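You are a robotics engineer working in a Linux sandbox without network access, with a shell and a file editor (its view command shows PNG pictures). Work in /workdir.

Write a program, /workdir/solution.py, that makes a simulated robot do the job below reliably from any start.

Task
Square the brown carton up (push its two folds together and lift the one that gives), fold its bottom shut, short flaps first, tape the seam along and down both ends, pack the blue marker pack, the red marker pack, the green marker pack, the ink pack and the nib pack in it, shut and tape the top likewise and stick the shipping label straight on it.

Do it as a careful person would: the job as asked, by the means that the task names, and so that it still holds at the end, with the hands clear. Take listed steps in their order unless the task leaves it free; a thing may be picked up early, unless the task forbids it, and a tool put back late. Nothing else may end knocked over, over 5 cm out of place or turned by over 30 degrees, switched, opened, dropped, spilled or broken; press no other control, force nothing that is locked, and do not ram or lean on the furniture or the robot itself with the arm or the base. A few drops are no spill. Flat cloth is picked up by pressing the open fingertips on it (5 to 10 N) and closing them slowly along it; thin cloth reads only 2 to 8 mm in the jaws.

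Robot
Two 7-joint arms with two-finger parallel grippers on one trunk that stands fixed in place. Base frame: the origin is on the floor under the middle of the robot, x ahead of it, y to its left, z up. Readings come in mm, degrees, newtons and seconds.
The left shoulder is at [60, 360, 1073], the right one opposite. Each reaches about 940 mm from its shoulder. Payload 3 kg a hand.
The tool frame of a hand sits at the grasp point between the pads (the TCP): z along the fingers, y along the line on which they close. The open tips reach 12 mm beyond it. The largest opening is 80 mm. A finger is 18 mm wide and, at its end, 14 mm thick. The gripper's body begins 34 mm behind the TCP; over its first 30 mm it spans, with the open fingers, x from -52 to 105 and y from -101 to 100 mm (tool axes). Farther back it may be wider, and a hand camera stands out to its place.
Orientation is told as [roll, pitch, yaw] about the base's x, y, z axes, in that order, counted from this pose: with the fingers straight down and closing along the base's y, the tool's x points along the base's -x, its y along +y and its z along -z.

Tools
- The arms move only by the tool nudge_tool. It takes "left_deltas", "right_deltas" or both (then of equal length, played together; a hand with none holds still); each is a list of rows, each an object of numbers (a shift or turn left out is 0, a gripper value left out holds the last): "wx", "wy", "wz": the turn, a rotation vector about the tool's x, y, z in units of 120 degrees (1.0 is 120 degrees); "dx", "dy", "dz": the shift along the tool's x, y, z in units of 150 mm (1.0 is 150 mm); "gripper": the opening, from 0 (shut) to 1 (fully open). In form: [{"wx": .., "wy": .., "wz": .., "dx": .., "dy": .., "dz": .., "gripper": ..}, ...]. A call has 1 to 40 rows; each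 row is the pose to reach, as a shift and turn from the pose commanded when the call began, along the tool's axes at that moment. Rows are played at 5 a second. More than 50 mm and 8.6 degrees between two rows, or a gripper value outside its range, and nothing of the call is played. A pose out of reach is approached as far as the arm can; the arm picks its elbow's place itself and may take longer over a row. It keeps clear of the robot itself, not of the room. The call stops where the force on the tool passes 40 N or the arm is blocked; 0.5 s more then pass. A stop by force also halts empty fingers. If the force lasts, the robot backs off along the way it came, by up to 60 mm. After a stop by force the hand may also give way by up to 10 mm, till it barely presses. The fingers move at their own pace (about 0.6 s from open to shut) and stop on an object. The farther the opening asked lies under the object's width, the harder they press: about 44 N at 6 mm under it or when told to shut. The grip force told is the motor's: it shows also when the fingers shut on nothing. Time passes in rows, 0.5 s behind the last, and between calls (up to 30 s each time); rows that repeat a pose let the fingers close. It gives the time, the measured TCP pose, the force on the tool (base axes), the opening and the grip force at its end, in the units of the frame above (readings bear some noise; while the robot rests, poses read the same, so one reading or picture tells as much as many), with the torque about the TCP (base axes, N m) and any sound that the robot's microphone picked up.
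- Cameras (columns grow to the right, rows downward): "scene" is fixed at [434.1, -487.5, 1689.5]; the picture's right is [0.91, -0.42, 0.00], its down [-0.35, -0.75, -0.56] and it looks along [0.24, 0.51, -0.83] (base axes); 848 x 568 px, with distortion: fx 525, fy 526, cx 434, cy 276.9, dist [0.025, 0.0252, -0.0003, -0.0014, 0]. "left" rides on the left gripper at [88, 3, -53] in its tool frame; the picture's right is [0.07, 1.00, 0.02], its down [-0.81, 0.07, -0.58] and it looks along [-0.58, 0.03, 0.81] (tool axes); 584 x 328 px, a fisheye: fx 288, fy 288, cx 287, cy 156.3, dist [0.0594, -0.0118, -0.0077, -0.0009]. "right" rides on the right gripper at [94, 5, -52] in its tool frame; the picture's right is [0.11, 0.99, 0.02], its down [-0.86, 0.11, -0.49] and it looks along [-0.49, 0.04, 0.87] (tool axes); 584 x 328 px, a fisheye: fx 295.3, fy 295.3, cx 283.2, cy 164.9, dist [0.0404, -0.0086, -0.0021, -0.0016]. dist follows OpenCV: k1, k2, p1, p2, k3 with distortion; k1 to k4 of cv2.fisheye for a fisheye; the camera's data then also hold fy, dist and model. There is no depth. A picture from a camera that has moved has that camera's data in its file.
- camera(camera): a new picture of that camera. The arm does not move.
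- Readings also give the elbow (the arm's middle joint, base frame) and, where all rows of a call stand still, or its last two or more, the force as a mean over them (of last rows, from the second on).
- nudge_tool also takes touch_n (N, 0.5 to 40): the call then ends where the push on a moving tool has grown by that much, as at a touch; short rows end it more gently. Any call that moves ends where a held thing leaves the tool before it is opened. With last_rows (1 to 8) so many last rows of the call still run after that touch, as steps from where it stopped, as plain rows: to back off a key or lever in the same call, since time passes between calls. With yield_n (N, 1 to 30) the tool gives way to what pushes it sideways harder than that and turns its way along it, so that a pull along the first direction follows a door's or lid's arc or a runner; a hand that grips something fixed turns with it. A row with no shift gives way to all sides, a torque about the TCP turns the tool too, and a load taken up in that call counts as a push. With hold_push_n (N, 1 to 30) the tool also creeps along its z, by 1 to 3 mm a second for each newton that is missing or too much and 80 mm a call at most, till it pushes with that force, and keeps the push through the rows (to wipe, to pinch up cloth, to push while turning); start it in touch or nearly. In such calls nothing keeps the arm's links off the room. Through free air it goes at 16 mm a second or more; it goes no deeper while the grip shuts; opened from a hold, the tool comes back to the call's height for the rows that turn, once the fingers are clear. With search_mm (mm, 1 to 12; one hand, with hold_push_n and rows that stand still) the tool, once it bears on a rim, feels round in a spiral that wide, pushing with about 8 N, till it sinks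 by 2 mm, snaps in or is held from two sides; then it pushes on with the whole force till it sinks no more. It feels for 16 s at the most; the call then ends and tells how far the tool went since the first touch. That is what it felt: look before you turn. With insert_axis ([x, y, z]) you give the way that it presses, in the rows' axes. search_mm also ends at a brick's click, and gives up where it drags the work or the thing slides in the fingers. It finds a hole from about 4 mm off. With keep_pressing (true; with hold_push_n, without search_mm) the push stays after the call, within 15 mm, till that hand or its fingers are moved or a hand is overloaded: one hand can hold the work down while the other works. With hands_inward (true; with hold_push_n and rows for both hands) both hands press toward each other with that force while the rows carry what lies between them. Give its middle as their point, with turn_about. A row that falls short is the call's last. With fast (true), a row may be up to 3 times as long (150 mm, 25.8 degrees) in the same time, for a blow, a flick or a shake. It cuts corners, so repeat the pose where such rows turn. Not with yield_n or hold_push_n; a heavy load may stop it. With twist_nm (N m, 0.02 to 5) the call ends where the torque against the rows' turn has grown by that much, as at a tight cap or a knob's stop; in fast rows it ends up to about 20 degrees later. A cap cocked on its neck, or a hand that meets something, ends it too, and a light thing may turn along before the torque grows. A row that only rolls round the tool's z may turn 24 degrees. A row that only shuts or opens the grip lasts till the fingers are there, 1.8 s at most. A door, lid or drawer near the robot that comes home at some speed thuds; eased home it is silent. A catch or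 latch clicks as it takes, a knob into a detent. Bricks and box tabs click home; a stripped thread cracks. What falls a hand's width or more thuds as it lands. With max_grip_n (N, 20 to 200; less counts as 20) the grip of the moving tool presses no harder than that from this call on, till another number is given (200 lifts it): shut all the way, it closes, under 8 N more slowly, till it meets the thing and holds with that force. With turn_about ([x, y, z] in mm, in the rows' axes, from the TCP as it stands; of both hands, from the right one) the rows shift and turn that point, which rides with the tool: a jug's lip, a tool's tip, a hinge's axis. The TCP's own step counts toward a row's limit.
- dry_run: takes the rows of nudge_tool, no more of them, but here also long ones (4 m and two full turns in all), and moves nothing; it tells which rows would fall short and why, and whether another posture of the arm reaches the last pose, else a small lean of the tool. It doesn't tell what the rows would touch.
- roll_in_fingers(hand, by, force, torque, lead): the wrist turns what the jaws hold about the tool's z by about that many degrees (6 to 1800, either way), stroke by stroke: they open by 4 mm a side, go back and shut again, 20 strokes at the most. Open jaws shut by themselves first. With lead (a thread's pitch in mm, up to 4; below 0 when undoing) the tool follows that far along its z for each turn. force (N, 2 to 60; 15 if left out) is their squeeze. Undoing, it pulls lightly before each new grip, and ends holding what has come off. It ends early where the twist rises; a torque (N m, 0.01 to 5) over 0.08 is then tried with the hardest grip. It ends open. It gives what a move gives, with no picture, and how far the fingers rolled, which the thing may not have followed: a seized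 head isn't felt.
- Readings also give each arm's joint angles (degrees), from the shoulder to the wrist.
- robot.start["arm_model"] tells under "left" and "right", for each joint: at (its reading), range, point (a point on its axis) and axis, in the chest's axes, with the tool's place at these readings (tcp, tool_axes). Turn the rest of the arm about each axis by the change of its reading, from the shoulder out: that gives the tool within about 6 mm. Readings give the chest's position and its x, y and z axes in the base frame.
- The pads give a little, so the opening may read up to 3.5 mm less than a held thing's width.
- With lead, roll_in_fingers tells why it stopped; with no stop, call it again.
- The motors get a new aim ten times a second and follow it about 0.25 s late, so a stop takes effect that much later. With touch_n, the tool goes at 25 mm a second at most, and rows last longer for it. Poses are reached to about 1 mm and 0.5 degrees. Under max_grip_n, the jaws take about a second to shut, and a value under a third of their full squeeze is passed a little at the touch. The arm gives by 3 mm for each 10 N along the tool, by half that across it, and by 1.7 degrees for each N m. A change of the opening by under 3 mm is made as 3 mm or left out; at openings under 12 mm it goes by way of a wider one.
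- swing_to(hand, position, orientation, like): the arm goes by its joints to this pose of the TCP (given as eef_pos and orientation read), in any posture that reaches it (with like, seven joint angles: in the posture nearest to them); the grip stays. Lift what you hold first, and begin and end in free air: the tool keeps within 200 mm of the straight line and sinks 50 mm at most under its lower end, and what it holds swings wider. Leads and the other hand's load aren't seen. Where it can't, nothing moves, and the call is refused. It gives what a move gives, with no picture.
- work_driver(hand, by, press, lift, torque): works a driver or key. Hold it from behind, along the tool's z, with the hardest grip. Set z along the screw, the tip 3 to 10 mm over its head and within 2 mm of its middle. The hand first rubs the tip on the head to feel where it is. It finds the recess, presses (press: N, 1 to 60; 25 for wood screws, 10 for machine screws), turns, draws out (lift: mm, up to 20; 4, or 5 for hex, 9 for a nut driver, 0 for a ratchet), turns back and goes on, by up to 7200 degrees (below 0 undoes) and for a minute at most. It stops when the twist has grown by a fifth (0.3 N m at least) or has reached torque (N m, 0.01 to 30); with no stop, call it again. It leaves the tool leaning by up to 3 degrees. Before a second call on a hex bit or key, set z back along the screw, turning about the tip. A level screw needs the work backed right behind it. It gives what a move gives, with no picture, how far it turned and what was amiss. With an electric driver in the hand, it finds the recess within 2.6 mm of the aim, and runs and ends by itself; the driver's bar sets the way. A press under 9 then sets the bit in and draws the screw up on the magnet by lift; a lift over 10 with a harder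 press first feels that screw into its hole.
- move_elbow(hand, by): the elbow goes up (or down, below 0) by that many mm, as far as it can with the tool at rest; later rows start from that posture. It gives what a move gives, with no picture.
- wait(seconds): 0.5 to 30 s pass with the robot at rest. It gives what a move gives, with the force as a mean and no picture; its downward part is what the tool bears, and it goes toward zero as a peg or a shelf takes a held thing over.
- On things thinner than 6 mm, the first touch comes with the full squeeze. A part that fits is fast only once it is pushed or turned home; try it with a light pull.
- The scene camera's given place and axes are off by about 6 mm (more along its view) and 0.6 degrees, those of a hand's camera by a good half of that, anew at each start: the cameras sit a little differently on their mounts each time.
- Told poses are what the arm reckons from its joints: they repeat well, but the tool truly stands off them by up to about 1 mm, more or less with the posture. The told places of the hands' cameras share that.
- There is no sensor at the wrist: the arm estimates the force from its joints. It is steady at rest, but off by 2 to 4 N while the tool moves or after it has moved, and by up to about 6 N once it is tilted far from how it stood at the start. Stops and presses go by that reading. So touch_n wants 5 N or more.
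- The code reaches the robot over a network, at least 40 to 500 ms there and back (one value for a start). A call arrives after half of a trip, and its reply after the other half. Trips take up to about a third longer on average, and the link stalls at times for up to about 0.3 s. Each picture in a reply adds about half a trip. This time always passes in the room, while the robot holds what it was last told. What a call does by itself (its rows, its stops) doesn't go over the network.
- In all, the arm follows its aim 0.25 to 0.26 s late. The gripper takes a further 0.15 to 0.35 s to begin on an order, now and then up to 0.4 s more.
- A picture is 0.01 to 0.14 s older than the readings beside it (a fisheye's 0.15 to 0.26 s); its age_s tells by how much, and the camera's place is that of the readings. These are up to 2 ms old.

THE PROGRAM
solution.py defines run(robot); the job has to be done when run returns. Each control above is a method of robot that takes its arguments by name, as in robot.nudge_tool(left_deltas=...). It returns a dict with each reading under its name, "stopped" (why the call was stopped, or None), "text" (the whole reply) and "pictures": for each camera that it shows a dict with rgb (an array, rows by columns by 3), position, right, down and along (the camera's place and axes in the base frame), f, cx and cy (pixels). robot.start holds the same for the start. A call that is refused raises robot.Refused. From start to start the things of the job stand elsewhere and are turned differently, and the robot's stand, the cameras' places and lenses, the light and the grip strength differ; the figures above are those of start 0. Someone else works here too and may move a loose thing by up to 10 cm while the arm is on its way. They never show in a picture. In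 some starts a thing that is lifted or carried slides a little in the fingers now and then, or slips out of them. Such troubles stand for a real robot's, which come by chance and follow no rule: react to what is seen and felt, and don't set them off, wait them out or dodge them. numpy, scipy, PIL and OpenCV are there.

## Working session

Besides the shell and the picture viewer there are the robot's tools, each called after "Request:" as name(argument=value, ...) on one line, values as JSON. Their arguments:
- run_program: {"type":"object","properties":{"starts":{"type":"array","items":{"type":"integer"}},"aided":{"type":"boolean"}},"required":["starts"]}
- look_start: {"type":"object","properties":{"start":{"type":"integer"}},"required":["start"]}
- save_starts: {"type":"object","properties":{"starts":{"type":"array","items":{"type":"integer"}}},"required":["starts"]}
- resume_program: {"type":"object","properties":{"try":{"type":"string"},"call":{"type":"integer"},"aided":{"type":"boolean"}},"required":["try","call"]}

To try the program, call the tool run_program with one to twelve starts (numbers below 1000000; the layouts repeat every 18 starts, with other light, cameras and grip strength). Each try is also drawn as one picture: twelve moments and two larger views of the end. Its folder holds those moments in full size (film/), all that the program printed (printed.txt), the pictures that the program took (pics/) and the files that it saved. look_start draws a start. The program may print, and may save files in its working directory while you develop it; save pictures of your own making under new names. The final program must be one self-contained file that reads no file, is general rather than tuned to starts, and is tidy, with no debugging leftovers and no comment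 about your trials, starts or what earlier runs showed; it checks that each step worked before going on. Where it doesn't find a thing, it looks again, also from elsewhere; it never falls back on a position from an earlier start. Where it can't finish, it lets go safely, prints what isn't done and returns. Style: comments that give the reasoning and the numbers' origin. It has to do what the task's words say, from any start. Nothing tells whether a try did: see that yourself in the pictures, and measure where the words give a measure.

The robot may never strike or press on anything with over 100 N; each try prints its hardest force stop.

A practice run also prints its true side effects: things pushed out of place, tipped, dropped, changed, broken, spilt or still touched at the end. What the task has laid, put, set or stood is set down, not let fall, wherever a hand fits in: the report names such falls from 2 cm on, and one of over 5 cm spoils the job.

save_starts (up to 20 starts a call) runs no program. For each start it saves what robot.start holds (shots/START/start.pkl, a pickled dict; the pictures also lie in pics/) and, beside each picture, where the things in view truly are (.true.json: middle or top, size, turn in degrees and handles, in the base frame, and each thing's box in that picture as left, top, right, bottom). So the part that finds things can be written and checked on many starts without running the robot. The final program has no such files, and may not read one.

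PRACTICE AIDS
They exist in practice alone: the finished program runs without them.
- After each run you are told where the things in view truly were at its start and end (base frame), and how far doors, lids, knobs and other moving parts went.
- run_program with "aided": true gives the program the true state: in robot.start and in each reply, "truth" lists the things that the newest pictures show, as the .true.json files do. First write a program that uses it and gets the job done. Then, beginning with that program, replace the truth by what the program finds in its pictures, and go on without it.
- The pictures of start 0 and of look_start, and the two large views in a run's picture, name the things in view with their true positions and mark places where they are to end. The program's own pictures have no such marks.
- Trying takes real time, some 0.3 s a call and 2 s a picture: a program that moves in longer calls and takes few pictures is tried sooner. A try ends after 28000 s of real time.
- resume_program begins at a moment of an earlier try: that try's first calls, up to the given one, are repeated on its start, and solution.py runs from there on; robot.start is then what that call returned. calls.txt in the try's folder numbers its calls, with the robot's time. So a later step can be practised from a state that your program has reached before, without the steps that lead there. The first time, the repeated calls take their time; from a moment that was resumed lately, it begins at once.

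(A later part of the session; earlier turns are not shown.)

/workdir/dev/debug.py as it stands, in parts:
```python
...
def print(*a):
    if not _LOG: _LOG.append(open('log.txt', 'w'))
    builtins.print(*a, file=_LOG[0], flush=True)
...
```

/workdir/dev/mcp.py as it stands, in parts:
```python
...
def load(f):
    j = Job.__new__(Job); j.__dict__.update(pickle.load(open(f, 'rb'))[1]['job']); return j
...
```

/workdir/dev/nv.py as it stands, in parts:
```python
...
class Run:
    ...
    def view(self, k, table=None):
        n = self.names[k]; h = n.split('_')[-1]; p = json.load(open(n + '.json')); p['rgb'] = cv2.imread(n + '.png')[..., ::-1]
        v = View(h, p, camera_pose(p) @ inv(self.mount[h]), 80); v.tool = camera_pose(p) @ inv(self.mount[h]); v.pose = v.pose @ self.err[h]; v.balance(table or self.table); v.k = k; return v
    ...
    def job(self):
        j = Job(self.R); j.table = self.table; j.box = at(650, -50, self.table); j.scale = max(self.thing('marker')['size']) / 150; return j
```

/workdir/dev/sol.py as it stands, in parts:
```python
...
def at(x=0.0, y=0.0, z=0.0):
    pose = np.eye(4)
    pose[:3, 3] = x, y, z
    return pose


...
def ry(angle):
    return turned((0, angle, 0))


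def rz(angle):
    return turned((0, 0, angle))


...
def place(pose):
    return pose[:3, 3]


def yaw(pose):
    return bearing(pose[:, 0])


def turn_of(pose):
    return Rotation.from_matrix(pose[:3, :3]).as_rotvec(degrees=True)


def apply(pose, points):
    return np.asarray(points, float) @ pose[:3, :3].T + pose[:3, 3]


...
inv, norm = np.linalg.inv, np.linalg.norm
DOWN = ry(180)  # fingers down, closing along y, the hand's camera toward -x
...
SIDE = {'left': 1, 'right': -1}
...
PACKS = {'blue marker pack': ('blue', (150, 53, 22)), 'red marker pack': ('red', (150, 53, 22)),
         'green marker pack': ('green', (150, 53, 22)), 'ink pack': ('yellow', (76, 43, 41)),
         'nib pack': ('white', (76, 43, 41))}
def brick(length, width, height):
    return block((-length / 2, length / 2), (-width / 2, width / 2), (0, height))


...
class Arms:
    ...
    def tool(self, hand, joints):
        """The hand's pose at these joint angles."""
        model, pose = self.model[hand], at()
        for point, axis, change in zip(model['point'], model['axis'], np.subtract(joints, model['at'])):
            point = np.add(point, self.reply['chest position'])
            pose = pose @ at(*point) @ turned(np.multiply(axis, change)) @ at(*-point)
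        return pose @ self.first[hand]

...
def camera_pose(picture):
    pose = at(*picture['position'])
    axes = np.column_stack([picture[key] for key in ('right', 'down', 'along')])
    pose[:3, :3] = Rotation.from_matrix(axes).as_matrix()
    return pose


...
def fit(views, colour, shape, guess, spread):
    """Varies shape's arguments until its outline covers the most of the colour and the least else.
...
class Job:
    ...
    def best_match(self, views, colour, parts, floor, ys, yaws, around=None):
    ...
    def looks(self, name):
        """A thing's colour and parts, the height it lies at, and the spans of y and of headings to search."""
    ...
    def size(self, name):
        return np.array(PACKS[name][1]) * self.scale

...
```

```bash
cd /workdir/dev/src; sed -n 730,971p 50_job.py
```

```text
            off = inv(self.gun_home) @ self.where['tape gun']
            if norm(place(off)) < limit and abs(yaw(off)) < limit / 2:
                return
            self.slide_gun(self.gun_home)
        raise Setback('the tape gun is not back in its place')

    def tape_seam(self):
        if self.shorts == TAPED:  # an earlier attempt got as far as the cut, and may have lost the gun after it
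            self.return_gun()
        else:
            try:
                self.take_gun()
                self.tape()
            finally:
                if self.arms.holds('right'):
                    self.put_gun()
        views = self.find_box()
        lid = self.box @ at(z=self.hinge + CARD / 2)
        self.travel({hand: (drawn_in(hand, lid @ pose), 80) for hand, pose in TAPE_VIEWS.items()}, settle=3)
        if bare_places(views + [self.eyes.shoot(hand, self.table) for hand in SIDE], lid):
            self.shorts = COVERED
            raise Setback('the tape has a gap')

    # -- turning over

    def tumble(self):
        """Both hands clasp the carton and lay it on its far end, its open top toward the robot."""
        def both(box, gap):
            return {hand: box @ clasp(side, gap) for hand, side in SIDE.items()}

        def turning(tilt, height):
            middle = blend(self.box @ at(-65), at(*place(self.box)) @ at(20), tilt / 90)
            return middle @ at(z=height) @ ry(tilt) @ at(65, 0, -150)

        self.travel({hand: (pose, 36) for hand, pose in both(self.box, 25).items()})
        self.arms.move(both(self.box, -6), step=5, settle=2)  # 6 mm of overlap make about 12 N
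        # The carton's far lower edge is 233 mm from the fingers and has to stay off the table.
        stages = [(0, 230), *((tilt, 250) for tilt in range(15, 76, 15)), (90, 210)]
        ways = [both(turning(*stage), -6) for stage in stages]
        self.arms.move({hand: [way[hand] for way in ways] for hand in SIDE}, step=15, turn=6)
        lying = turning(90, HALF_L + CARD / 2 + 65)
        self.arms.move(both(lying, -6), step=5, settle=2)
        self.arms.move(both(lying, 25), step=6)
        self.box = lying @ at(z=HINGE_BOTTOM + CARD / 2) @ ry(180)  # from now on its frame lies on its bottom
        self.hinge, self.longs, self.shorts = HINGE_TOP, (0, 0), (0, 0)

    def stand_upright(self):
        """The second quarter turn, by the short top flap that lies uppermost."""
        self.find_box()
        self.stand(self.box @ END_PINCH, END_PINCH)

    # -- packing

    def fold_out(self):
        """The palm is wider than the carton. With the long flaps bent out, it gets 74 mm deeper."""
        self.find_box()
        far = max(SIDE, key=lambda hand: spare_reach(hand, self.box @ fold_out_stroke(hand, 1, 60)))
        sides = {hand: 1 if hand == far else -1 for hand in SIDE}

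        def strokes(angles):
            return {hand: [self.box @ fold_out_stroke(hand, side, angle) for angle in angles]
                    for hand, side in sides.items()}

        above = {hand: at(z=45) @ way[0] for hand, way in strokes([-6]).items()}
        self.travel({OTHER[far]: (at(-130) @ above[OTHER[far]], 0)})  # there is no room to turn side by side
        self.travel({far: (above[far], 0)})
        self.arms.move(above)
        self.arms.move(strokes([-6, *range(10, 111, 20)]), step=7, settle=2)
        self.arms.move(strokes([85, 60, 42]), step=10)
        self.longs = (-54, -54)
        self.find_box()
        if max(self.longs) > -30:
            raise Setback('a long flap is still upright')

    def size(self, name):
        return np.array(PACKS[name][1]) * self.scale

    def hindrances(self, *but):
        """What a hand at the packs has to keep off: the other things and the open carton."""
        return self.obstacles(*but) + [(self.box, brick(2 * HALF_L + 10, 2 * HALF_W, self.tallest)),
                                       (self.box, brick(2 * HALF_L, 2 * (HALF_W + FLAP), 145))]

    def best_grip(self, name, shifting=False, without=None, shift=at()):
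        """The hold with the most room, as (room in mm, pose, opening). Room is the least of: the play
        of the open jaws, the distance from other things, and what is left of reach and wrist turn.
        It can also be asked for as it would be without a neighbour, or after a shift of the pack."""
        pack, options = shift @ self.where[name], []
        hindrances = self.hindrances(name, without) + [(at(z=-52) @ pack, brick(999, 999, 50))]  # the last is the table
        outward = bearing(place(pack) - SHOULDER['left'])
        for end in (pack, pack @ rz(180)):
            wrist = 160 - abs(wrap(yaw(end) - outward - ELBOW_UP[6]))
            grips = (shifting_grips(self.size(name), outward + 180 - yaw(end)) if shifting
                     else packing_poses(name, self.scale)[:1])
            for grip, play in itertools.product(grips, (6, 4, 3, 2, 1)):
                roll = np.arcsin(abs(grip[2, 1]))  # rolled jaws see the pack wider
                pose, gap = end @ grip, (self.size(name)[1] + 24 * np.sin(roll)) / np.cos(roll) + 2 * play
                points = np.vstack([hand_points(pose, gap), wrist_points('left', pose)])
                room = min(play, clearance(points, hindrances), spare_reach('left', pose) - 4, wrist)
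                options.append((room + wrist / 400, pose, gap))
        return max(options, key=lambda option: option[0])

    def find_packs(self):
        """Looks where they were; if one is missing, into the carton and then all round."""
        self.find([name for name in PACKS if name in self.where], 'left', 360, self.look_in)

    def look_in(self):
        return self.look({'left': (rz(-75) @ ry(22) @ DOWN, place(self.box), 400)})

    def in_box(self, pose):
        return all(abs(place(inv(self.box) @ pose)[:2]) < (HALF_L - 20, HALF_W - 10))

    def pick(self, name, shifting=False):
        """With the gentlest grip, as the packs are light cartons. The opening tells whether it is in the jaws."""
        _, grip, gap = self.best_grip(name, shifting)
        self.travel({'left': (grip @ at(z=-110), 80)}, settle=3)
        self.confirm(name, 'left')
        self.arms.move({'left': (grip @ at(z=-35), gap)}, step=20, settle=1)
        self.arms.move({'left': grip}, step=5, touch_n=10)
        if abs(self.arms.grip('left', 0, max_grip_n=20) - self.size(name)[1]) > 8 + 10 * shifting:
            raise Setback(f'the fingers missed the {name}')
        self.arms.move({'left': at(z=60) @ grip}, step=12)
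        return grip

    def shift_pack(self, name, keep_free):
        """Sets a pack down at the nearest place where the hand can take it as packing needs."""
        start, rim = self.where[name], surface(brick(*self.size(name)))
        hindrances = self.hindrances(name) + keep_free
        grip = self.best_grip(name, shifting=True)[1]

        def merit(shift):  # room to set it down and to take it again, and no longer a way than needed
            points = apply(shift @ start, rim)
            room = min(clearance(points, hindrances) - 14,  # a finger's thickness
                       self.on_table(points) - 10, spare_reach('left', shift @ grip) - 5)
            if room > 0:
                way = at(z=60) @ blend(grip, shift @ grip, 0.5), shift @ grip
                room = min(room, clearance(np.vstack([hand_points(pose, 70) for pose in way]), hindrances),
                           2 * min(self.best_grip(name, shift=shift)[0], 6))
            return room - 0.01 * norm(place(shift @ start - start)) - 0.02 * abs(yaw(shift))

        ys = np.arange(-160, 520 - place(start)[1], 20)  # up to well short of the table's left end
        shifts = [slid(start, *offset) @ inv(start) for offset in block(range(-360, 121, 20), ys, (-25, 0, 25))]
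        shift = max(shifts, key=merit)
        self.pick(name, shifting=True)
        self.arms.move({'left': at(z=60) @ shift @ grip}, step=20)
        self.arms.move({'left': shift @ grip}, step=10, settle=1)
        self.arms.grip('left', self.arms.gap('left') + 12)
        self.where[name] = shift @ start

    def free_pack(self, name):
        """Shifts a pack that cannot be taken as it lies, or else the neighbour that keeps the hand from it."""
        def room(pack, without=None):
            return self.best_grip(pack, True, without)[0]

        others = [other for other in PACKS if other in self.where and other != name]
        gains = {other: min(room(other), room(name, other), 3.5) - 1 for other in others}
        if gains and max(gains.values()) > room(name):
            self.shift_pack(max(gains, key=gains.get), [(self.where[name], brick(*self.size(name) + (0, 160, 0)))])
        else:
            self.shift_pack(name, [])

    def stow(self, name):
        """Takes a pack as deep into the carton as the hand goes, and opens no wider than the wall allows."""
        for attempt in range(4):
            self.find_packs()
            if self.in_box(self.where[name]):
                return
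            if attempt == 3 or self.best_grip(name)[0] > 2.5:
                break
            self.free_pack(name)
        self.pick(name)
        entry, berth = (self.box @ pose for pose in packing_poses(name, self.scale)[1:])
        self.travel({'left': (at(z=80) @ entry, None)}, hang=40)
        self.arms.move({'left': [entry, at(z=30) @ berth]}, step=10)
        self.arms.move({'left': at(z=12) @ berth}, step=4)
        self.arms.move({'left': berth}, step=4, settle=1)
        self.arms.grip('left', self.size(name)[1] + 4, max_grip_n=200)
        self.arms.move({'left': at(z=40) @ berth}, step=6)

    def pack(self, name):
        self.find_box()
        self.stow(name)
        if not self.in_box(self.locate(self.look_in(), name, self.box)):
            raise Setback(f'the {name} is not in the carton')
        del self.where[name]

    # -- labelling

    def label_place(self):
        """Along the middle of one long flap, as the leaflet shows it."""
        return self.box @ at(0, -34, self.hinge)

    def take_label(self):
        label = self.where['label'] = self.locate(self.look_twice('right', place(self.where['label']), 320), 'label')
        self.travel({'left': (REST['left'], 80), 'right': (label @ at(-35, 0, -14) @ LABEL_PINCH, 26)})
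        # The lower finger first lifts the label's edge, which would dig into the shutting pad.
        self.arms.move({'right': [label @ at(z=-14) @ LABEL_PINCH, label @ LABEL_PINCH]}, step=4, settle=1)
        self.arms.grip('right', 0)
        self.arms.move({'right': label @ at(z=100) @ LABEL_PINCH}, step=6, settle=2)
        if not self.arms.holds('right'):
            raise Setback('the label stayed on its feeder')

    def lay_label(self):
        """The hanging end lands first; the hand draws back as it comes down, so that the label lies
        stretched. Two thirds of it are down before the fingers let go."""
        self.find_box()
        self.take_label()
        arms, goal = self.arms, self.label_place()
        self.travel({'right': (goal @ at(18, 0, 85) @ LABEL_PINCH, None)}, hang=40)
        # The hand steepens as it comes down, or the palm would meet the carton's edge.
        stages = (15, 68, 0), (10, 48, 3), (5, 28, 7), (2, 5, 12)
        way = [goal @ at(ahead, 0, up) @ LABEL_PINCH @ rx(-steeper) for ahead, up, steeper in stages]
        arms.move({'right': way}, step=4, settle=1)
        arms.press('right', DOWNWARD, 2.5, 20)
        arms.grip('right', 6)
        # A pad that is drawn along the label may catch its edge. So the hand turns upright, and opens.
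        arms.move({'right': [(goal @ at(along, 0, up) @ ry(-lean) @ rz(90) @ DOWN, gap) for along, up, lean, gap in
                             ((-37, 21, 25, 10), (-29, 19, 0, 16), (-36, 19, 0, 80))]}, step=3, turn=5, settle=4)

    def find_label(self):
        def label(x, y, heading):
            return self.label_place() @ at(x, y) @ rz(heading)

        found, match = fit(self.watch(self.hinge), 'white', lambda *pose: [apply(label(*pose), LABEL)],
                           np.zeros(3), np.array([8, 8, 4]))
        if match < 0.35:
            raise Setback('the label is not on the carton')
        return label(*found)

    def press_label(self):
        """Both fingertips press on each third of it with about 10 N."""
        arms, label = self.arms, self.find_label()
        self.travel({'right': (label @ at(38, 0, 25) @ DOWN, 30)})
        for along in (38, 0, -38):
            arms.move({'right': [label @ at(along, 0, 25) @ DOWN, label @ at(along, 0, 10) @ DOWN]}, step=5, settle=2)
            arms.press('right', DOWNWARD, 5, 20)
            arms.move({'right': label @ at(along, 0, 25) @ DOWN})
        if abs(yaw(inv(self.box) @ self.find_label())) > 5:
            print('the label is not straight')


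def run(robot):
    Job(robot).work()
```

```bash
cd /workdir/dev; cat x.py; echo ------; cat mcp.py; echo ------; cat mkpack.py; echo -----; cat nv.py; echo -----; cat build.py; echo ----; cat ed.py
```

```text
def extra(job):
    SPY.step = 'x'; arms = job.arms; arms.reply = SPY.start
    def tell(t): x = SPY.truth['ink pack']; print(t, x['centre'], x['yaw'], x.get('tilt'), x['foot_top_z'])
    name = 'ink pack'; pack = job.where[name]; L, W, H = job.size(name)
    outward = bearing(place(pack) - SHOULDER['left']); a = outward - yaw(pack)
    near = 0.5 / max(abs(cos(a)) / L, abs(sin(a)) / W); gap = (H - 6) / sin(30) - 14
    tips = at(*place(pack)) @ rz(outward) @ at(gap * cos(30) - 8 - near, 0, H) @ ry(-30) @ rz(-90) @ DOWN @ at(0, -gap / 2, -12)
    k = 0
    while spare_reach('left', tips) < 5: tips = rz(outward) @ at(-1) @ rz(-outward) @ tips; k += 1
    print('inset', gap * cos(30) - 8 - k, 'clear', clearance(hand_points(tips, gap), job.hindrances(name)), hand_points(tips, gap)[:, 2].min() - job.table, wrist_points('left', tips)[:, 2].min() - job.table)
    job.travel({'left': (at(z=60) @ tips, gap)})
    job.drag('left', tips, rz(outward) @ at(-45) @ rz(-outward))
    job.find_packs(); tell('after')
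------
"""Monte-Carlo of the pack planner with moved / dropped packs"""
import os; os.environ['OMP_NUM_THREADS'] = os.environ['OPENBLAS_NUM_THREADS'] = '1'
from off import *
import multiprocessing as mp
def jobs(i):
    out = {}
    for d in sorted(glob.glob('/workdir/runs/*_start*')):
        if int(d.split('/')[-1][:3]) >= 78 and os.path.exists(f'{d}/state{i}.pkl'): out[int(d.split('start')[-1]) % 18] = f'{d}/state{i}.pkl'
    return out
def load(f):
    j = Job.__new__(Job); j.__dict__.update(pickle.load(open(f, 'rb'))[1]['job']); return j
class A:
    def move(s, *a, **k): pass
    def grip(s, *a, **k): pass
    def gap(s, h): return 0
def trial(a):
    L, f, seed = a; j = load(f); rng = np.random.default_rng(seed + 1000 * L); j.arms = A(); log = []
    j.find_packs = lambda: None; j.travel = lambda *a, **k: None
    def pick(name, shifting=False):
        r, g, _ = j.best_grip(name, shifting); log.append((name[0] if shifting else name[0].upper(), round(float(r), 1))); return g
    j.pick = pick; victim = list(PACKS)[seed % 5] if seed else None; t = time.process_time(); note = ''
    for name in PACKS:
        if name == victim:
            for _ in range(999):
                ang = rng.uniform(0, 360); P = slid(j.where[name], *rng.uniform(20, 100) * np.array([cos(ang), sin(ang)]), rng.normal(0, 25) * (seed // 5 % 2))
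                pts = apply(P, surface(brick(*j.size(name))))
                if clearance(pts, j.obstacles(name) + [(j.box, brick(230, 160, 100))]) > 3 and j.on_table(pts) > 0 and norm((place(P) - SHOULDER['left'])[:2]) < 900: break
            j.where[name] = P; note = f'{name[0]}->{np.r_[place(P)[:2], yaw(P)].round()}'
        j.stow(name); del j.where[name]
    return L, seed, log, note, time.process_time() - t
if __name__ == '__main__':
    J = jobs(10); print(sorted(J))
    with mp.Pool() as p: R = p.map(trial, [(L, f, s) for L, f in sorted(J.items()) for s in range(int(sys.argv[1]))], 1)
    bad = [r for r in R if min(x for _, x in r[2]) < 2.5]
    print(len(R), 'trials; tight', len(bad), 'under 1:', sum(min(x for _, x in r[2]) < 1 for r in R), 'mean picks', np.mean([len(r[2]) for r in R]).round(2), 'undisturbed', [len(r[2]) for r in R if r[1] == 0], 'cpu', np.mean([r[4] for r in R]).round(1))
    for r in sorted(bad, key=lambda r: min(x for _, x in r[2]))[:14]: print(r[0], r[1], r[3], ' '.join(f'{a}{b}' for a, b in r[2]))
------
"""mkpack.py RUN.START CALL STEP boxx boxy boxyaw [name:x:y:yaw ...]: state for resuming a final-build try in packing"""
from nv import *
r=Run(sys.argv[1]); n,step=map(int,sys.argv[2:4]); x,y,h=map(float,sys.argv[4:7]); j=r.job(); j.table=r.table+.5
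sv=[r.view(k,740) for k in sorted(r.names)[1:11]]; j.edge=near_edge(sv,j.table); j.where={k:j.locate(sv,k) for k in ('label','tape gun',*list(PACKS)[step-10:])}; j.gun_home=j.where['tape gun']
for a in sys.argv[7:]:
    k,*p=a.split(':'); j.where[next(q for q in PACKS if q.startswith(k))]=at(float(p[0]),float(p[1]),j.table)@rz(float(p[2]))
j.box=at(x,y,j.table)@rz(h); j.hinge=HINGE_TOP; j.tallest=HINGE_TOP+FLAP; j.longs=(-53,-53); j.shorts=(0,0); j.eyes.error=r.err
strip=lambda o:{k:v for k,v in o.__dict__.items() if k not in ('robot','arms','eyes','steps')}
j.arms.aim=dict(REST); a=strip(j.arms); a['reply']={k:v for k,v in a['reply'].items() if k not in ('pictures','truth')}
pickle.dump((n,dict(job=strip(j),arms=a,eyes=strip(j.eyes))),open(f'{r.d}/state{step}.pkl','wb'))
-----
"""views of final-build runs"""
from off import *
import os
class Run:
    def __init__(self, r):
        self.d = d = rundir(r); s = d.split('start')[-1]; st = pickle.load(open(f'/workdir/shots/{s}/start.pkl', 'rb'))
        class R: start = st
        self.R = R; arms = Arms(R); self.mount = Eyes(R, arms).mount
        tr = json.load(open(f'/workdir/shots/{s}/pics/000_scene.true.json')); self.tr = tr = tr['things'] if isinstance(tr, dict) else tr
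        self.table = min(x['foot_top_z'][0] for x in tr if 'pack' in x['name'])
        self.names = {int(f.split('/')[-1].split('_')[0]): f[:-5] for f in glob.glob(d + '/pics/*.json') if 'true' not in f}
        cache = f'/workdir/tmp/err_{os.path.basename(d)}.pkl'
        if os.path.exists(cache): self.err = pickle.load(open(cache, 'rb'))
        else:
            self.err = {h: at() for h in SIDE}
            self.err = mount_errors([self.view(n, 740) for n in sorted(self.names)[1:11]], 760); pickle.dump(self.err, open(cache, 'wb'))
    def view(self, k, table=None):
        n = self.names[k]; h = n.split('_')[-1]; p = json.load(open(n + '.json')); p['rgb'] = cv2.imread(n + '.png')[..., ::-1]
        v = View(h, p, camera_pose(p) @ inv(self.mount[h]), 80); v.tool = camera_pose(p) @ inv(self.mount[h]); v.pose = v.pose @ self.err[h]; v.balance(table or self.table); v.k = k; return v
    def thing(self, name): return next(x for x in self.tr if name in x['name'])
    def job(self):
        j = Job(self.R); j.table = self.table; j.box = at(650, -50, self.table); j.scale = max(self.thing('marker')['size']) / 150; return j
-----
#!/usr/bin/env python3
"""build.py final | build.py [last=N] [from=RUN:STEP] [x=extra.py]"""
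import sys, glob, pickle, base64, py_compile
o = dict(a.split('=') for a in sys.argv[1:] if '=' in a)
src = ''.join(open(f).read() for f in sorted(glob.glob('/workdir/dev/src/*.py')))
open('/workdir/dev/sol.py', 'w').write(src)
if 'final' not in sys.argv:
    res = None
    if 'from' in o:
        r, i = o['from'].split(':'); r, _, sn = r.partition('.'); d = glob.glob(f'/workdir/runs/{int(r):03d}_start{sn or chr(42)}')[0]
        n, st = pickle.load(open(f'{d}/state{i}.pkl', 'rb'))
        if 'model' not in st['arms']:
            import numpy as np
            s0 = pickle.load(open('/workdir/shots/6/start.pkl', 'rb')); st['arms']['model'] = s0['arm_model']; st['arms']['first'] = {}
            for h in ('left', 'right'):
                T = np.diag([-1., 1, -1, 1]); T[:3, 3] = s0[h + '_eef_pos']; st['arms']['first'][h] = T
        res = (n, int(o.get('as', i)), base64.b64encode(pickle.dumps(st)).decode())
        print('resume', d.split('/')[-1], 'call', n)
    src += open('/workdir/dev/debug.py').read() + f"\nRESUME = {res!r}\nLAST = {o.get('last', 99)}\nSTOP = {o.get('stop', 0)}\n"
    if 'x' in o: src += open('/workdir/dev/' + o['x']).read()
open('/workdir/solution.py', 'w').write(src)
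py_compile.compile('/workdir/solution.py', doraise=True)
----
def sub(f, a, b):
    import glob
    f = glob.glob(f'/workdir/dev/src/{f}*')[0] if isinstance(f, int) else '/workdir/dev/' + f
    s = open(f).read(); assert s.count(a) == 1, (f, a, s.count(a)); open(f, 'w').write(s.replace(a, b))
```

```bash
cd /workdir/dev; cat debug.py; cat off.py; cat ../runs/130_start257/printed.txt; cat ../runs/130_start265/printed.txt; ls ../runs/130_start257/pics | grep png | tail -70 | tr '\n' ' '
```

```text
# ======================= DEV HARNESS (not in the final program) =======================
import builtins, pickle, base64, sys, time, traceback
np.set_printoptions(precision=1, suppress=True, linewidth=200)
_LOG = []
def print(*a):
    if not _LOG: _LOG.append(open('log.txt', 'w'))
    builtins.print(*a, file=_LOG[0], flush=True)
def _I(a): return str([int(round(float(v))) for v in a]).replace(' ', '')
def _F(a): return str([round(float(v), 1) for v in a]).replace(' ', '')
class Spy:
    def __init__(s, robot, n):
        s.r, s.n, s.start, s.Refused, s.truth, s.fresh = robot, n, robot.start, robot.Refused, {}, []
        s.trace = open('trace.txt', 'w'); s.shots = open('shots.pkl', 'wb'); s.job = None; s.step = s.heard = ''
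        s.note(robot.start)
    def note(s, rep):
        tr = rep.get('truth')
        if tr:
            if isinstance(tr, dict): tr = tr.get('things', tr)
            if isinstance(tr, dict): tr = [x for v in tr.values() for x in (v['things'] if isinstance(v, dict) else v)]
            s.fresh = tr
            for x in tr: s.truth[x['name']] = x
    def carton(s):
        T = {x['name']: x for x in s.fresh}; o = ''
        c = T.get('brown carton')
        if c: o += f" c={_I(c['centre'])},{c['yaw']:.0f},{c['tilt']}"
        for n, x in sorted(T.items()):
            if 'now' in x and abs(x['now']) > 1.5 and not ('back wall' in n and 'brown carton left wall' in T):
                o += ' ' + ''.join(w[0] for w in n.split()[2:4]) + f"={x['now']:.0f}"
        return o
    def packs(s):
        o = ''; c = [x for x in s.fresh if x['name'] == 'brown carton inside']
        B = s.job.box
        for x in s.fresh:
            if x['name'].endswith(' pack'):
                p = apply(inv(B), x['centre'])
                if abs(p[0]) < 120 and abs(p[1]) < 90: o += f" {x['name'][0]}{_I(np.r_[p, wrap(x['yaw'] - yaw(B), 180), x.get('tilt', 0), x['foot_top_z'][1] - s.job.table])}"
        return o
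    def label(s):
        return ''.join(f" lab{_I(np.r_[apply(inv(s.job.box), x['centre']), wrap(x['yaw'] + 90 - yaw(s.job.box), 180), x.get('tilt', 0), np.array(x['foot_top_z']) - s.job.table])}" for x in s.fresh if x['name'] == 'shipping label')
    def __getattr__(s, name):
        def call(**kw):
            f = sys._getframe(1); where = []
            while f:
                if isinstance(f.f_locals.get('self'), Job): where.append(f'{f.f_code.co_name}:{f.f_lineno}')
                f = f.f_back
            s.n += 1
            try: rep = getattr(s.r, name)(**kw); s.note(rep)
            except s.Refused as e:
                print('  REFUSED', s.n, name, where[:3], str(e)[:60]); s.n -= 1; raise
            line = f"{s.n} {'<'.join(where[:2])}"
            if name == 'camera':
                p = dict(rep['pictures'][kw['camera']]); p['png'] = cv2.imencode('.png', p.pop('rgb'))[1]
                pickle.dump(dict(n=s.n, step=s.step, where=where, hand=kw['camera'], pic=p, truth=s.fresh, gap=s.job.arms.gap(kw['camera']) if kw['camera'] in SIDE else 0), s.shots); s.shots.flush()
                line += ' cam ' + kw['camera']
            elif name == 'dry_run':
                line += ' dry ' + rep['text'][:200].replace('\n', '|')
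            else:
                for h in SIDE:
                    F = rep[h + '_wrist_force']
                    if h + '_deltas' in kw:
                        d = kw[h + '_deltas'][-1]
                        aim = apply(s.job.arms.aim[h], np.array([d['dx'], d['dy'], d['dz']]) * 150)
                        line += f" {h[0].upper()}{_I(aim - (0, 0, getattr(s.job, 'table', 0)))} e{_F(rep[h + '_eef_pos'] - aim)} F{_I(F)} g{rep[h + '_finger_gap']:.1f} T{_F(rep[h + '_torque'])} q{_I(rep[h + '_joint angles'])}"
                    elif name == 'swing_to' and kw['hand'] == h:
                        line += f" {h[0].upper()}{_I(np.array(kw['position']) - (0, 0, s.job.table))} swing e{_F(np.array(rep[h + '_eef_pos']) - kw['position'])} F{_I(F)} t{rep['t'] - s.job.arms.reply['t']:.1f} q{_I(rep[h + '_joint angles'])}"
                        if abs(np.array(rep[h + '_joint angles']) - kw['like']).max() > 40: print('  unlike', s.n, where[1], _I(rep[h + '_joint angles']), _I(kw['like']))
                    elif norm(F) > 7: line += f" {h[0]}F{_I(F)}"
                line += s.carton() if 'tap' not in s.step else s.carton()[:30]
                g = [x for x in s.fresh if x['name'] == 'red tape gun']
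                if g and 18 < rep['right_finger_gap'] < 32 and 'tap' in s.step:
                    ro, pi, he = rep['right_orientation']; G = inv(at(*rep['right_eef_pos']) @ rz(he) @ ry(pi) @ rx(ro) @ DOWN @ inv(GUN_GRIP))
                    line += ' G' + _I(apply(G, g[0]['centre']) - (0, 0, 29)) + _I(apply(G, g[0]['handles'][0]) - (-94, -17, 29))
                if 'packing' in s.step: line += s.packs()
                if 'label' in s.step: line += s.label()
                s.heard += ''.join(w[0] for l in rep['text'].split('\n') if l.startswith('heard') for w in l.split()[1:]) + ('|' if 'heard' in rep['text'] else '')
                extra = [l for l in rep['text'].split('\n') if not l.startswith(('left_', 'right_', 'chest', 't:', 'left joints allow', 'right joints allow', 'hardest press', 'stops so far'))]
                odd = [l for l in extra if not l.startswith('heard')]
                if odd: print('  NOTE', s.n, where[:2], odd[0][:150])
                if extra or rep['stopped']: line += f" !! {rep['stopped'] or ''} " + '|'.join(extra)[:260]
            builtins.print(line, file=s.trace, flush=True)
            return rep
        return call
def run(robot):
    global SPY
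    n, first, state = RESUME if RESUME else (0, 0, None)
    SPY = Spy(robot, n)
    if state:
        job = Job.__new__(Job); d = pickle.loads(base64.b64decode(state))
        job.longs = job.shorts = (0, 0); job.__dict__.update(d['job']); job.arms = Arms.__new__(Arms); job.eyes = Eyes.__new__(Eyes)
        job.arms.__dict__.update(d['arms'], robot=SPY); job.eyes.__dict__.update(d['eyes'], robot=SPY, arms=job.arms)
    else:
        job = Job(SPY)
    SPY.job = job; t0 = time.time()
    strip = lambda o: {k: v for k, v in o.__dict__.items() if k not in ('robot', 'arms', 'eyes', 'steps')}
    def save(i):
        a = strip(job.arms); a['reply'] = {k: v for k, v in a['reply'].items() if k not in ('pictures', 'truth')}
        pickle.dump((SPY.n, dict(job=strip(job), arms=a, eyes=strip(job.eyes))), open(f'state{i}.pkl', 'wb'))
    job.gun_home = (job.gun_home or [None])[0] if isinstance(job.gun_home, list) else job.gun_home; job.__dict__.setdefault('gun_slip', 0.0); job.arms.__dict__.setdefault('heard', [])
    def wrap_step(i, name, step):
        tries = []
        def go():
            if not tries: save(i)
            tries.append(1); SPY.step = name; print('==', i, name, f'call={SPY.n} t={job.arms.reply["t"]:.0f} real={time.time() - t0:.0f}' + SPY.carton())
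            try: step()
            except (Setback, SPY.Refused) as e:
                print('SETBACK', i, SPY.n, str(e)[:200])
                if STOP: raise SystemError
                raise
            finally:
                if SPY.heard: print('  heard', SPY.heard); SPY.heard = ''
            save(i + 1)
        return name, go
    todo = [wrap_step(i, *x) for i, x in enumerate(job.steps())][first:LAST]
    job.steps = lambda: todo
    try:
        job.work()
        print(f'== end call={SPY.n} t={job.arms.reply["t"]:.0f} real={time.time() - t0:.0f}' + SPY.label() + SPY.carton())
        if 'extra' in globals(): extra(job)
    except Exception as e:
        print('FAILED', SPY.n, repr(e), '' if isinstance(e, (Setback, SystemError)) else traceback.format_exc()[-900:])
_fit = fit
def fit(*a):
    global MATCH
    r = _fit(*a); MATCH = round(float(r[1]), 2); return r
_locate = Job.locate
def _truth_pose(name, near):
    key = {'flat carton': 'brown carton', 'tape gun': 'red tape gun', 'label': 'shipping label'}.get(name, name)
    if 'marker' in name: c = [x for x in SPY.fresh if x['name'] == 'marker pack']
    else: c = [SPY.truth[key]] if key in SPY.truth else []
    if not c: return None
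    x = min(c, key=lambda x: norm(np.array(x['centre']) - place(near)))
    T = at(*x['centre'][:2], x['foot_top_z'][0]) @ rz(x['yaw'] + (90 if name in ('flat carton', 'label') else 0))
    return T @ at(0, -75) if name == 'flat carton' else T
def _loc(self, views, name, *a, **k):
    P = _locate(self, views, name, *a, **k); T = _truth_pose(name, P)
    print(f'  {name}:', _I(np.r_[place(P)[:2], yaw(P)]), f'm{MATCH}', sys._getframe(1).f_code.co_name, '' if T is None else 'err ' + _F(np.r_[place(P) - place(T), wrap(yaw(P) - yaw(T), 180)]))
    return P
Job.locate = _loc

def _truth_box(job):
    T = {x['name']: x for x in SPY.fresh}; c = T.get('brown carton')
    if not c: return ''
    e = -apply(inv(job.box), c['centre']); e[1] -= np.sign(e[1]) * HALF_W; e[2] += job.hinge - 52
    return 'err ' + _F(np.r_[e, wrap(yaw(job.box) - c['yaw'], 180)])
_find = Job.find_box
def _fb(self, *a, **k):
    old = self.box; r = _find(self, *a, **k)
    print('  box:', _I(np.r_[place(self.box)[:2], yaw(self.box)]), 'moved', _I(np.r_[place(inv(old) @ self.box)[:2], yaw(inv(old) @ self.box)]), _I(self.longs), f'm{MATCH}', _truth_box(self), SPY.carton().split(' ', 2)[-1].replace('=90', ''), SPY.packs())
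    return r
Job.find_box = _fb
"""offline helpers: views of a run"""
import sys; sys.path.insert(0,'/workdir/dev')
from sol import *
import pickle, glob, json, time
from tools import hcat, vcat
np.set_printoptions(precision=1, suppress=True, linewidth=200)
def rundir(r):
    r, _, sn = str(r).partition('.'); return glob.glob(f'/workdir/runs/{int(r):03d}_start{sn or chr(42)}')[0]
def shots(r):
    out=[]
    with open(rundir(r)+'/shots.pkl','rb') as f:
        while True:
            try: out.append(pickle.load(f))
            except EOFError: return out
def state(r,i=None):
    fs=sorted(glob.glob(rundir(r)+'/state*.pkl'),key=lambda f:int(f.split('state')[-1][:-4]))
    return pickle.load(open(fs[-1] if i is None else rundir(r)+f'/state{i}.pkl','rb'))[1]
def mkview(s,st,table=None,raw=False):
    p=dict(s['pic']); p['rgb']=cv2.imdecode(p['png'],1); h=s['hand']
    v=View(h,p,camera_pose(p)@inv(st['eyes']['mount'][h]),s['gap'])
    if not raw: v.pose=v.pose@st['eyes']['error'][h]
    v.balance(table or st['job']['table']); v.s=s
    return v
def show(v,parts=(),col=(0,255,255),s=1):
    im=np.clip(v.rgb[...,::-1]*70,0,255).astype(np.uint8); im=cv2.resize(im,None,fx=s,fy=s,interpolation=cv2.INTER_CUBIC if s>1 else cv2.INTER_AREA)
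    for p in parts:
        q=apply(inv(v.pose),p); h=cv2.convexHull((q[:,:2]/q[:,2:]).astype(np.float32),returnPoints=False)[:,0]
        P=np.vstack([np.linspace(p[a],p[b],12) for a,b in zip(h,np.roll(h,-1))])
        cv2.polylines(im,[np.round(((v.pixels(P)+.5)*s-.5)*16).astype(np.int32)],True,col,1,cv2.LINE_AA,4)
    return im
def ev(v,c,s=1): return cv2.resize(cv2.cvtColor(((v.evidence(c)+1)*127).astype(np.uint8),cv2.COLOR_GRAY2BGR),None,fx=s,fy=s,interpolation=cv2.INTER_AREA)
def out(ims,cols): cv2.imwrite('/workdir/tmp/m.png',vcat([hcat(ims[i:i+cols]) for i in range(0,len(ims),cols)]))
class FakeRobot:
    start=pickle.load(open('/workdir/shots/6/start.pkl','rb'))
def pview(r, n, st, hand='right'):
    f = rundir(r) + f'/pics/{n:03d}_{hand}'; p = json.load(open(f + '.json')); p['rgb'] = cv2.imread(f + '.png')[..., ::-1]
    v = View(hand, p, camera_pose(p) @ inv(st['eyes']['mount'][hand]), 80); v.pose = v.pose @ st['eyes']['error'][hand]; v.balance(st['job']['table']); return v
packing the green marker pack: the arm stopped (stopped in row 5 (left hand): the held thing left the tool; the commanded pose is now the measured one)
packing the green marker pack: the green marker pack is not to be seen
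packing the green marker pack: the green marker pack is not to be seen
packing the green marker pack: the green marker pack has been moved
packing the green marker pack: the green marker pack is not to be seen
packing the green marker pack: the green marker pack is not to be seen
not done: packing the green marker pack, packing the ink pack, packing the nib pack, folding the short top flaps, folding the long top flaps, turning the top seam to the robot, taping the top, sliding the tape gun to where it lay, laying the label on, pressing the label down, taking the hands away
packing the ink pack: the fingers missed the ink pack
packing the ink pack: the arm stopped (stopped in row 6 (left hand): the force on the tool changed by as much as was asked; the commanded pose now lies on the row's line, as far along as the tool got)
packing the ink pack: the arm stopped (stopped in row 7 (left hand): the force on the tool changed by as much as was asked; the commanded pose now lies on the row's line, as far along as the tool got)
packing the ink pack: the arm stopped (stopped in row 6 (left hand): the force on the tool changed by as much as was asked; the commanded pose now lies on the row's line, as far along as the tool got)
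packing the ink pack: the arm stopped (stopped in row 6 (left hand): the force on the tool changed by as much as was asked; the commanded pose now lies on the row's line, as far along as the tool got)
packing the ink pack: the arm stopped (stopped in row 7 (left hand): the force on the tool changed by as much as was asked; the commanded pose now lies on the row's line, as far along as the tool got)
not done: packing the ink pack, packing the nib pack, folding the short top flaps, folding the long top flaps, turning the top seam to the robot, taping the top, sliding the tape gun to where it lay, laying the label on, pressing the label down, taking the hands away
179_left.png 180_right.png 195_left.png 196_right.png 201_right.png 205_right.png 221_right.png 258_right.png 260_right.png 269_left.png 270_right.png 274_left.png 275_right.png 289_left.png 290_right.png 306_left.png 307_right.png 320_left.png 321_right.png 325_left.png 326_right.png 331_left.png 334_left.png 337_left.png 355_left.png 360_left.png 361_right.png 366_left.png 369_left.png 372_left.png 389_left.png 393_left.png 394_right.png 399_left.png 403_left.png 406_left.png 419_left.png 420_right.png 426_left.png 429_left.png 432_left.png 435_left.png 438_left.png 441_left.png 444_left.png 447_left.png 457_left.png 458_right.png 463_left.png 466_left.png 469_left.png 479_left.png 480_right.png 485_left.png 488_left.png 491_left.png 494_left.png 503_left.png 504_right.png 510_left.png 513_left.png 516_left.png 519_left.png 522_left.png 525_left.png 535_left.png 536_right.png 541_left.png 544_left.png 547_left.png 
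```

```bash
cd /workdir/dev; cat n6.py; cat > e1.py <<'E'
from nv import *
import sol
r=Run('130.257'); j=r.job(); j.box=at(654,-2,r.table)@rz(-85); name='green marker pack'
L,W,H=j.size(name); ims=[]
ks=[k for k in sorted(r.names) if 419<k<530 and 'left' in r.names[k]]
print(ks)
for k in ks:
    v=r.view(k); print(k, place(v.tool).round(), round(yaw(v.tool@DOWN)))
E
python3 e1.py
```

```text
import os; os.environ['OMP_NUM_THREADS']='1'
from nv import *
import sol as N, final_run118 as O
from multiprocessing import Pool
cv2.setNumThreads(1)
def rival(views, parts, floor, xs, ys, yaws, p):
    cell=3; half=int(norm(np.vstack(parts)[:, :2], axis=1).max()/cell)+8
    xs,ys=(np.arange(lo-half*cell,hi+half*cell,cell) for lo,hi in (xs,ys))
    plan=from_above(views,'white',sheet(xs,ys,floor+np.vstack(parts)[:,2].mean())); M=None
    for a in yaws:
        i=filled((2*half+1,)*2,[apply(rz(a),q)[:,:2]/cell+half for q in parts]); ar=cv2.dilate(i,None,iterations=7)-cv2.dilate(i,None,iterations=2)
        m=cv2.filter2D(plan,-1,i/i.sum()-ar/ar.sum())[half:-half,half:-half]; M=m if M is None else np.maximum(M,m)
    X,Y=np.meshgrid(xs[half:-half],ys[half:-half]); M[np.hypot(X-p[0],Y-p[1])<60]=-9
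    k=M.argmax(); return round(float(M.max()),2),int(X.flat[k]),int(Y.flat[k])
def one(run):
    r=Run(run); j=r.job(); j.table=r.table=r.table+1.5; res=[]
    def cmp(tag,vs,name,around=None):
        colour,parts,floor,ys,yaws=j.looks(name)
        w=lambda h:((430,1130),ys) if around is None else [(c-h,c+h) for c in around[:2]]
        o=O.search(vs,colour,parts,floor,*w(270),yaws); n=N.search(vs,colour,parts,floor,*w(150),yaws)
        rv=rival(vs,parts,floor,*w(150),yaws,n[1:3]) if colour=='white' else None
        res.append((run,tag,vs[0].k,name,o,n,rv)); return np.array(n[1:3])
    ks=sorted(r.names); sv=[r.view(k,740) for k in ks[1:11]]
    j.box=at(*cmp('survey',sv,'flat carton'),j.table)
    where={n:cmp('survey',sv,n) for n in (*PACKS,'tape gun','label')}
    hand=lambda k:r.names[k].split('_')[-1]
    P={k:camera_pose(json.load(open(r.names[k]+'.json')))@inv(r.mount[hand(k)]) for k in ks[11:]}
    ins=[k for k in P if hand(k)=='left' and min(norm(turn_of(inv(rz(-75+s)@ry(22)@DOWN)@P[k])) for s in (0,15,-15,25))<1.5]
    if ins: j.box=at(*apply(P[ins[0]]@r.mount['left'],(0,0,400)))
    left=list(PACKS); ks=list(P); last=None
    for a,b in zip(ks,ks[1:]):
        h=hand(a)
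        if h==hand(b) and norm(turn_of(inv(rz(70*SIDE[h])@P[a])@P[b]))<2:
            vs=[r.view(a),r.view(b)]
            if h=='left':
                for n in left: where[n]=cmp('twice',vs,n)
            else:
                n='label' if norm(apply(P[a]@r.mount[h],(0,0,320))[:2]-where['label'])<25 else 'tape gun'; where[n]=cmp('twice',vs,n)
        elif h=='left' and place(P[a])[2]<r.table+168 and a>200 and left:
            g=place(P[a]@at(z=110))[:2]; last=n=min(left,key=lambda n:norm((where[n]-g)*(1,.3))); cmp('confirm',[r.view(a)],n,where[n])
        elif a in ins and left and last==left[0]:
            cmp('in',[r.view(a)],left[0],place(j.box))
            if res[-1][5][0]>1.0: left.pop(0)
    return res
if __name__=='__main__':
    runs=[f"{r}.{d.split('start')[-1]}" for r in (120,117,112,111) for d in sorted(glob.glob(f'/workdir/runs/{r}_*'))]
    R=[]
    with Pool(2) as p:
        for x in p.imap(one,runs): R+=x; pickle.dump(R,open('/workdir/tmp/n6.pkl','wb')); print(x[0][0],len(x),flush=True)
[426, 429, 432, 435, 438, 441, 444, 447, 457, 463, 466, 469, 479, 485, 488, 491, 494, 503, 510, 513, 516, 519, 522, 525]
426 [ 821.  421. 1012.] -90
429 [ 730.  394. 1012.] -20
432 [ 835.  379. 1012.] -90
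435 [ 743.  353. 1012.] -20
438 [ 676.   36. 1062.] -75
441 [ 715.  509. 1121.] -90
444 [ 570.  458. 1121.] -20
447 [816. 330. 876.] 73
457 [ 501.  202. 1158.] -45
463 [ 815.  384. 1012.] -75
466 [ 732.  335. 1012.] -5
469 [812. 334. 876.] 76
479 [ 623.  252. 1158.] -75
485 [ 847.  370. 1012.] -105
488 [ 759.  369. 1012.] -35
491 [ 686.   29. 1061.] -90
494 [798. 256. 883.] -133
503 [ 560.  235. 1157.] -60
510 [ 834.  381. 1012.] -90
513 [ 746.  356. 1012.] -20
516 [ 676.   37. 1061.] -75
519 [ 716.  509. 1121.] -90
522 [ 570.  457. 1121.] -20
525 [817. 330. 876.] 74
```

```bash
cd /workdir/dev; python3 build.py >/dev/null; nproc; cat > e2.py <<'E'
import os; os.environ['OMP_NUM_THREADS']='1'
from nv import *
from multiprocessing import Pool
cv2.setNumThreads(1)
def test(j,vs,name):
    colour=PACKS[name][0]; L,W,H=np.array(PACKS[name][1])*j.scale
    lk=j.looks(name); m,p=j.best_match(vs,*lk)
    m2,p2=j.best_match(vs,colour,[brick(L,H,W)],*lk[2:])
    (x,y,h,more),m3=fit(vs,colour,lambda x,y,h,more:[apply(p@at(x,y)@rz(h),brick(L,W-more,H+more))],np.array([0,0,0,15.]),np.array([4,4,3,8]))
    return [round(float(q),2) for q in (m,m2,m3,more,*place(p)[:2],yaw(p),*place(p2)[:2],yaw(p2))]
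def one(run):
    r=Run(run); j=r.job(); j.table=r.table=r.table+1.5; res=[]
    ks=sorted(r.names); hand=lambda k:r.names[k].split('_')[-1]
    P={k:camera_pose(json.load(open(r.names[k]+'.json')))@inv(r.mount[hand(k)]) for k in ks[11:]}
    ins=[k for k in P if hand(k)=='left' and min(norm(turn_of(inv(rz(-75+s)@ry(22)@DOWN)@P[k])) for s in (0,15,-15,25))<1.5]
    ks=list(P); n=0
    for a,b in zip(ks,ks[1:]):
        h=hand(a)
        if h==hand(b)=='left' and norm(turn_of(inv(rz(70*SIDE[h])@P[a])@P[b]))<2:
            vs=[r.view(a),r.view(b)]; n+=1
            for name in list(PACKS)[:3]:
                t=test(j,vs,name)
                if max(t[:2])>.35: res.append((run,a,name[0],*t))
    return res
if __name__=='__main__':
    runs=[f"{r}.{d.split('start')[-1]}" for r in (130,122) for d in sorted(glob.glob(f'/workdir/runs/{r}_*'))]
    with Pool() as p: R=sum(p.map(one,runs,1),[])
    pickle.dump(R,open('/workdir/tmp/e2.pkl','wb'))
    E=[x for x in R if x[0]=='130.257' and x[2]=='g' and x[1]>419]; N=[x for x in R if x not in E]
    for x in E: print(x)
    T=[x for x in N if x[8]>110]; print(len(N),len(T))
    A=np.array([x[3:7] for x in T]); np.set_printoptions(precision=2); print(np.quantile(A,[0,.01,.05,.5,.95,.99,1],axis=0))
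    for x in sorted(T,key=lambda x:-x[6])[:8]: print(x)
    for x in sorted(T,key=lambda x:x[3])[:8]: print(x)
E
time python3 e2.py
```

```text
2
('130.257', 426, 'g', 0.45, 0.97, 0.95, 26.61, 789.47, 248.63, 76.96, 782.36, 257.53, 72.62)
('130.257', 432, 'g', 0.35, 0.97, 0.95, 26.33, 788.32, 253.08, 69.07, 781.95, 257.52, 72.4)
('130.257', 441, 'g', 0.7, 0.96, 0.96, 25.81, 792.36, 249.49, 73.22, 782.62, 257.88, 72.56)
('130.257', 463, 'g', 0.42, 0.97, 0.96, 27.22, 792.37, 250.62, 71.26, 782.4, 257.53, 72.6)
('130.257', 485, 'g', 0.31, 0.96, 0.95, 27.79, 787.34, 249.96, 69.97, 782.47, 257.41, 72.86)
('130.257', 510, 'g', 0.35, 0.97, 0.95, 26.03, 791.07, 250.13, 71.07, 782.19, 258.13, 72.62)
('130.257', 519, 'g', 0.69, 0.97, 0.96, 26.33, 793.23, 250.4, 73.26, 782.39, 257.35, 72.53)
('130.257', 541, 'g', 0.45, 0.98, 0.96, 27.6, 792.72, 251.67, 73.99, 781.87, 257.48, 72.63)
191 191
[[ 0.79  0.76  0.79 -2.69]
 [ 0.88  0.8   0.88 -2.43]
 [ 0.95  0.83  0.95 -1.96]
 [ 0.99  0.86  0.98 -0.91]
 [ 0.99  0.89  0.99  0.37]
 [ 1.    0.89  0.99  1.18]
 [ 1.    0.9   1.    1.49]]
('130.262', 328, 'b', 0.96, 0.84, 0.98, 1.49, 664.93, 397.56, 77.18, 664.75, 398.53, 81.32)
('122.253', 423, 'g', 0.96, 0.86, 0.97, 1.28, 693.32, 229.85, 101.62, 692.3, 232.63, 108.14)
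('130.256', 466, 'r', 0.98, 0.86, 0.99, 1.17, 704.59, 295.64, 96.67, 703.91, 298.16, 101.92)
('130.260', 301, 'b', 0.97, 0.85, 0.98, 1.07, 567.14, 441.1, 90.27, 571.48, 443.14, 94.35)
('130.265', 376, 'g', 0.88, 0.84, 0.88, 0.99, 623.03, 376.35, 94.05, 623.88, 377.77, 89.26)
('130.265', 395, 'g', 0.91, 0.85, 0.92, 0.77, 622.79, 376.04, 94.15, 624.16, 378.53, 96.33)
('122.249', 321, 'b', 0.97, 0.84, 0.98, 0.72, 610.78, 265.71, 88.49, 611.14, 268.46, 92.89)
('122.253', 390, 'r', 0.96, 0.85, 0.97, 0.53, 594.62, 238.11, 92.01, 598.26, 241.79, 99.61)
('122.245', 331, 'b', 0.79, 0.76, 0.79, -0.38, 565.6, 395.51, 104.71, 564.28, 397.21, 95.59)
('130.265', 376, 'g', 0.88, 0.84, 0.88, 0.99, 623.03, 376.35, 94.05, 623.88, 377.77, 89.26)
('130.265', 428, 'g', 0.88, 0.84, 0.88, 0.4, 622.89, 376.44, 94.12, 624.93, 377.97, 90.86)
('130.258', 477, 'g', 0.91, 0.84, 0.91, -0.23, 705.57, 257.89, 75.0, 705.46, 259.65, 80.83)
('130.265', 395, 'g', 0.91, 0.85, 0.92, 0.77, 622.79, 376.04, 94.15, 624.16, 378.53, 96.33)
('130.258', 502, 'g', 0.92, 0.84, 0.92, -0.58, 706.56, 258.8, 75.47, 710.3, 259.16, 74.28)
('130.254', 488, 'g', 0.94, 0.85, 0.94, -0.89, 741.92, 374.36, 78.44, 736.38, 376.21, 85.09)
('130.258', 387, 'g', 0.94, 0.84, 0.94, -0.55, 705.33, 257.87, 75.08, 708.14, 258.86, 73.04)
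real	2m2.506s
user	3m48.148s
sys	0m5.003s
```

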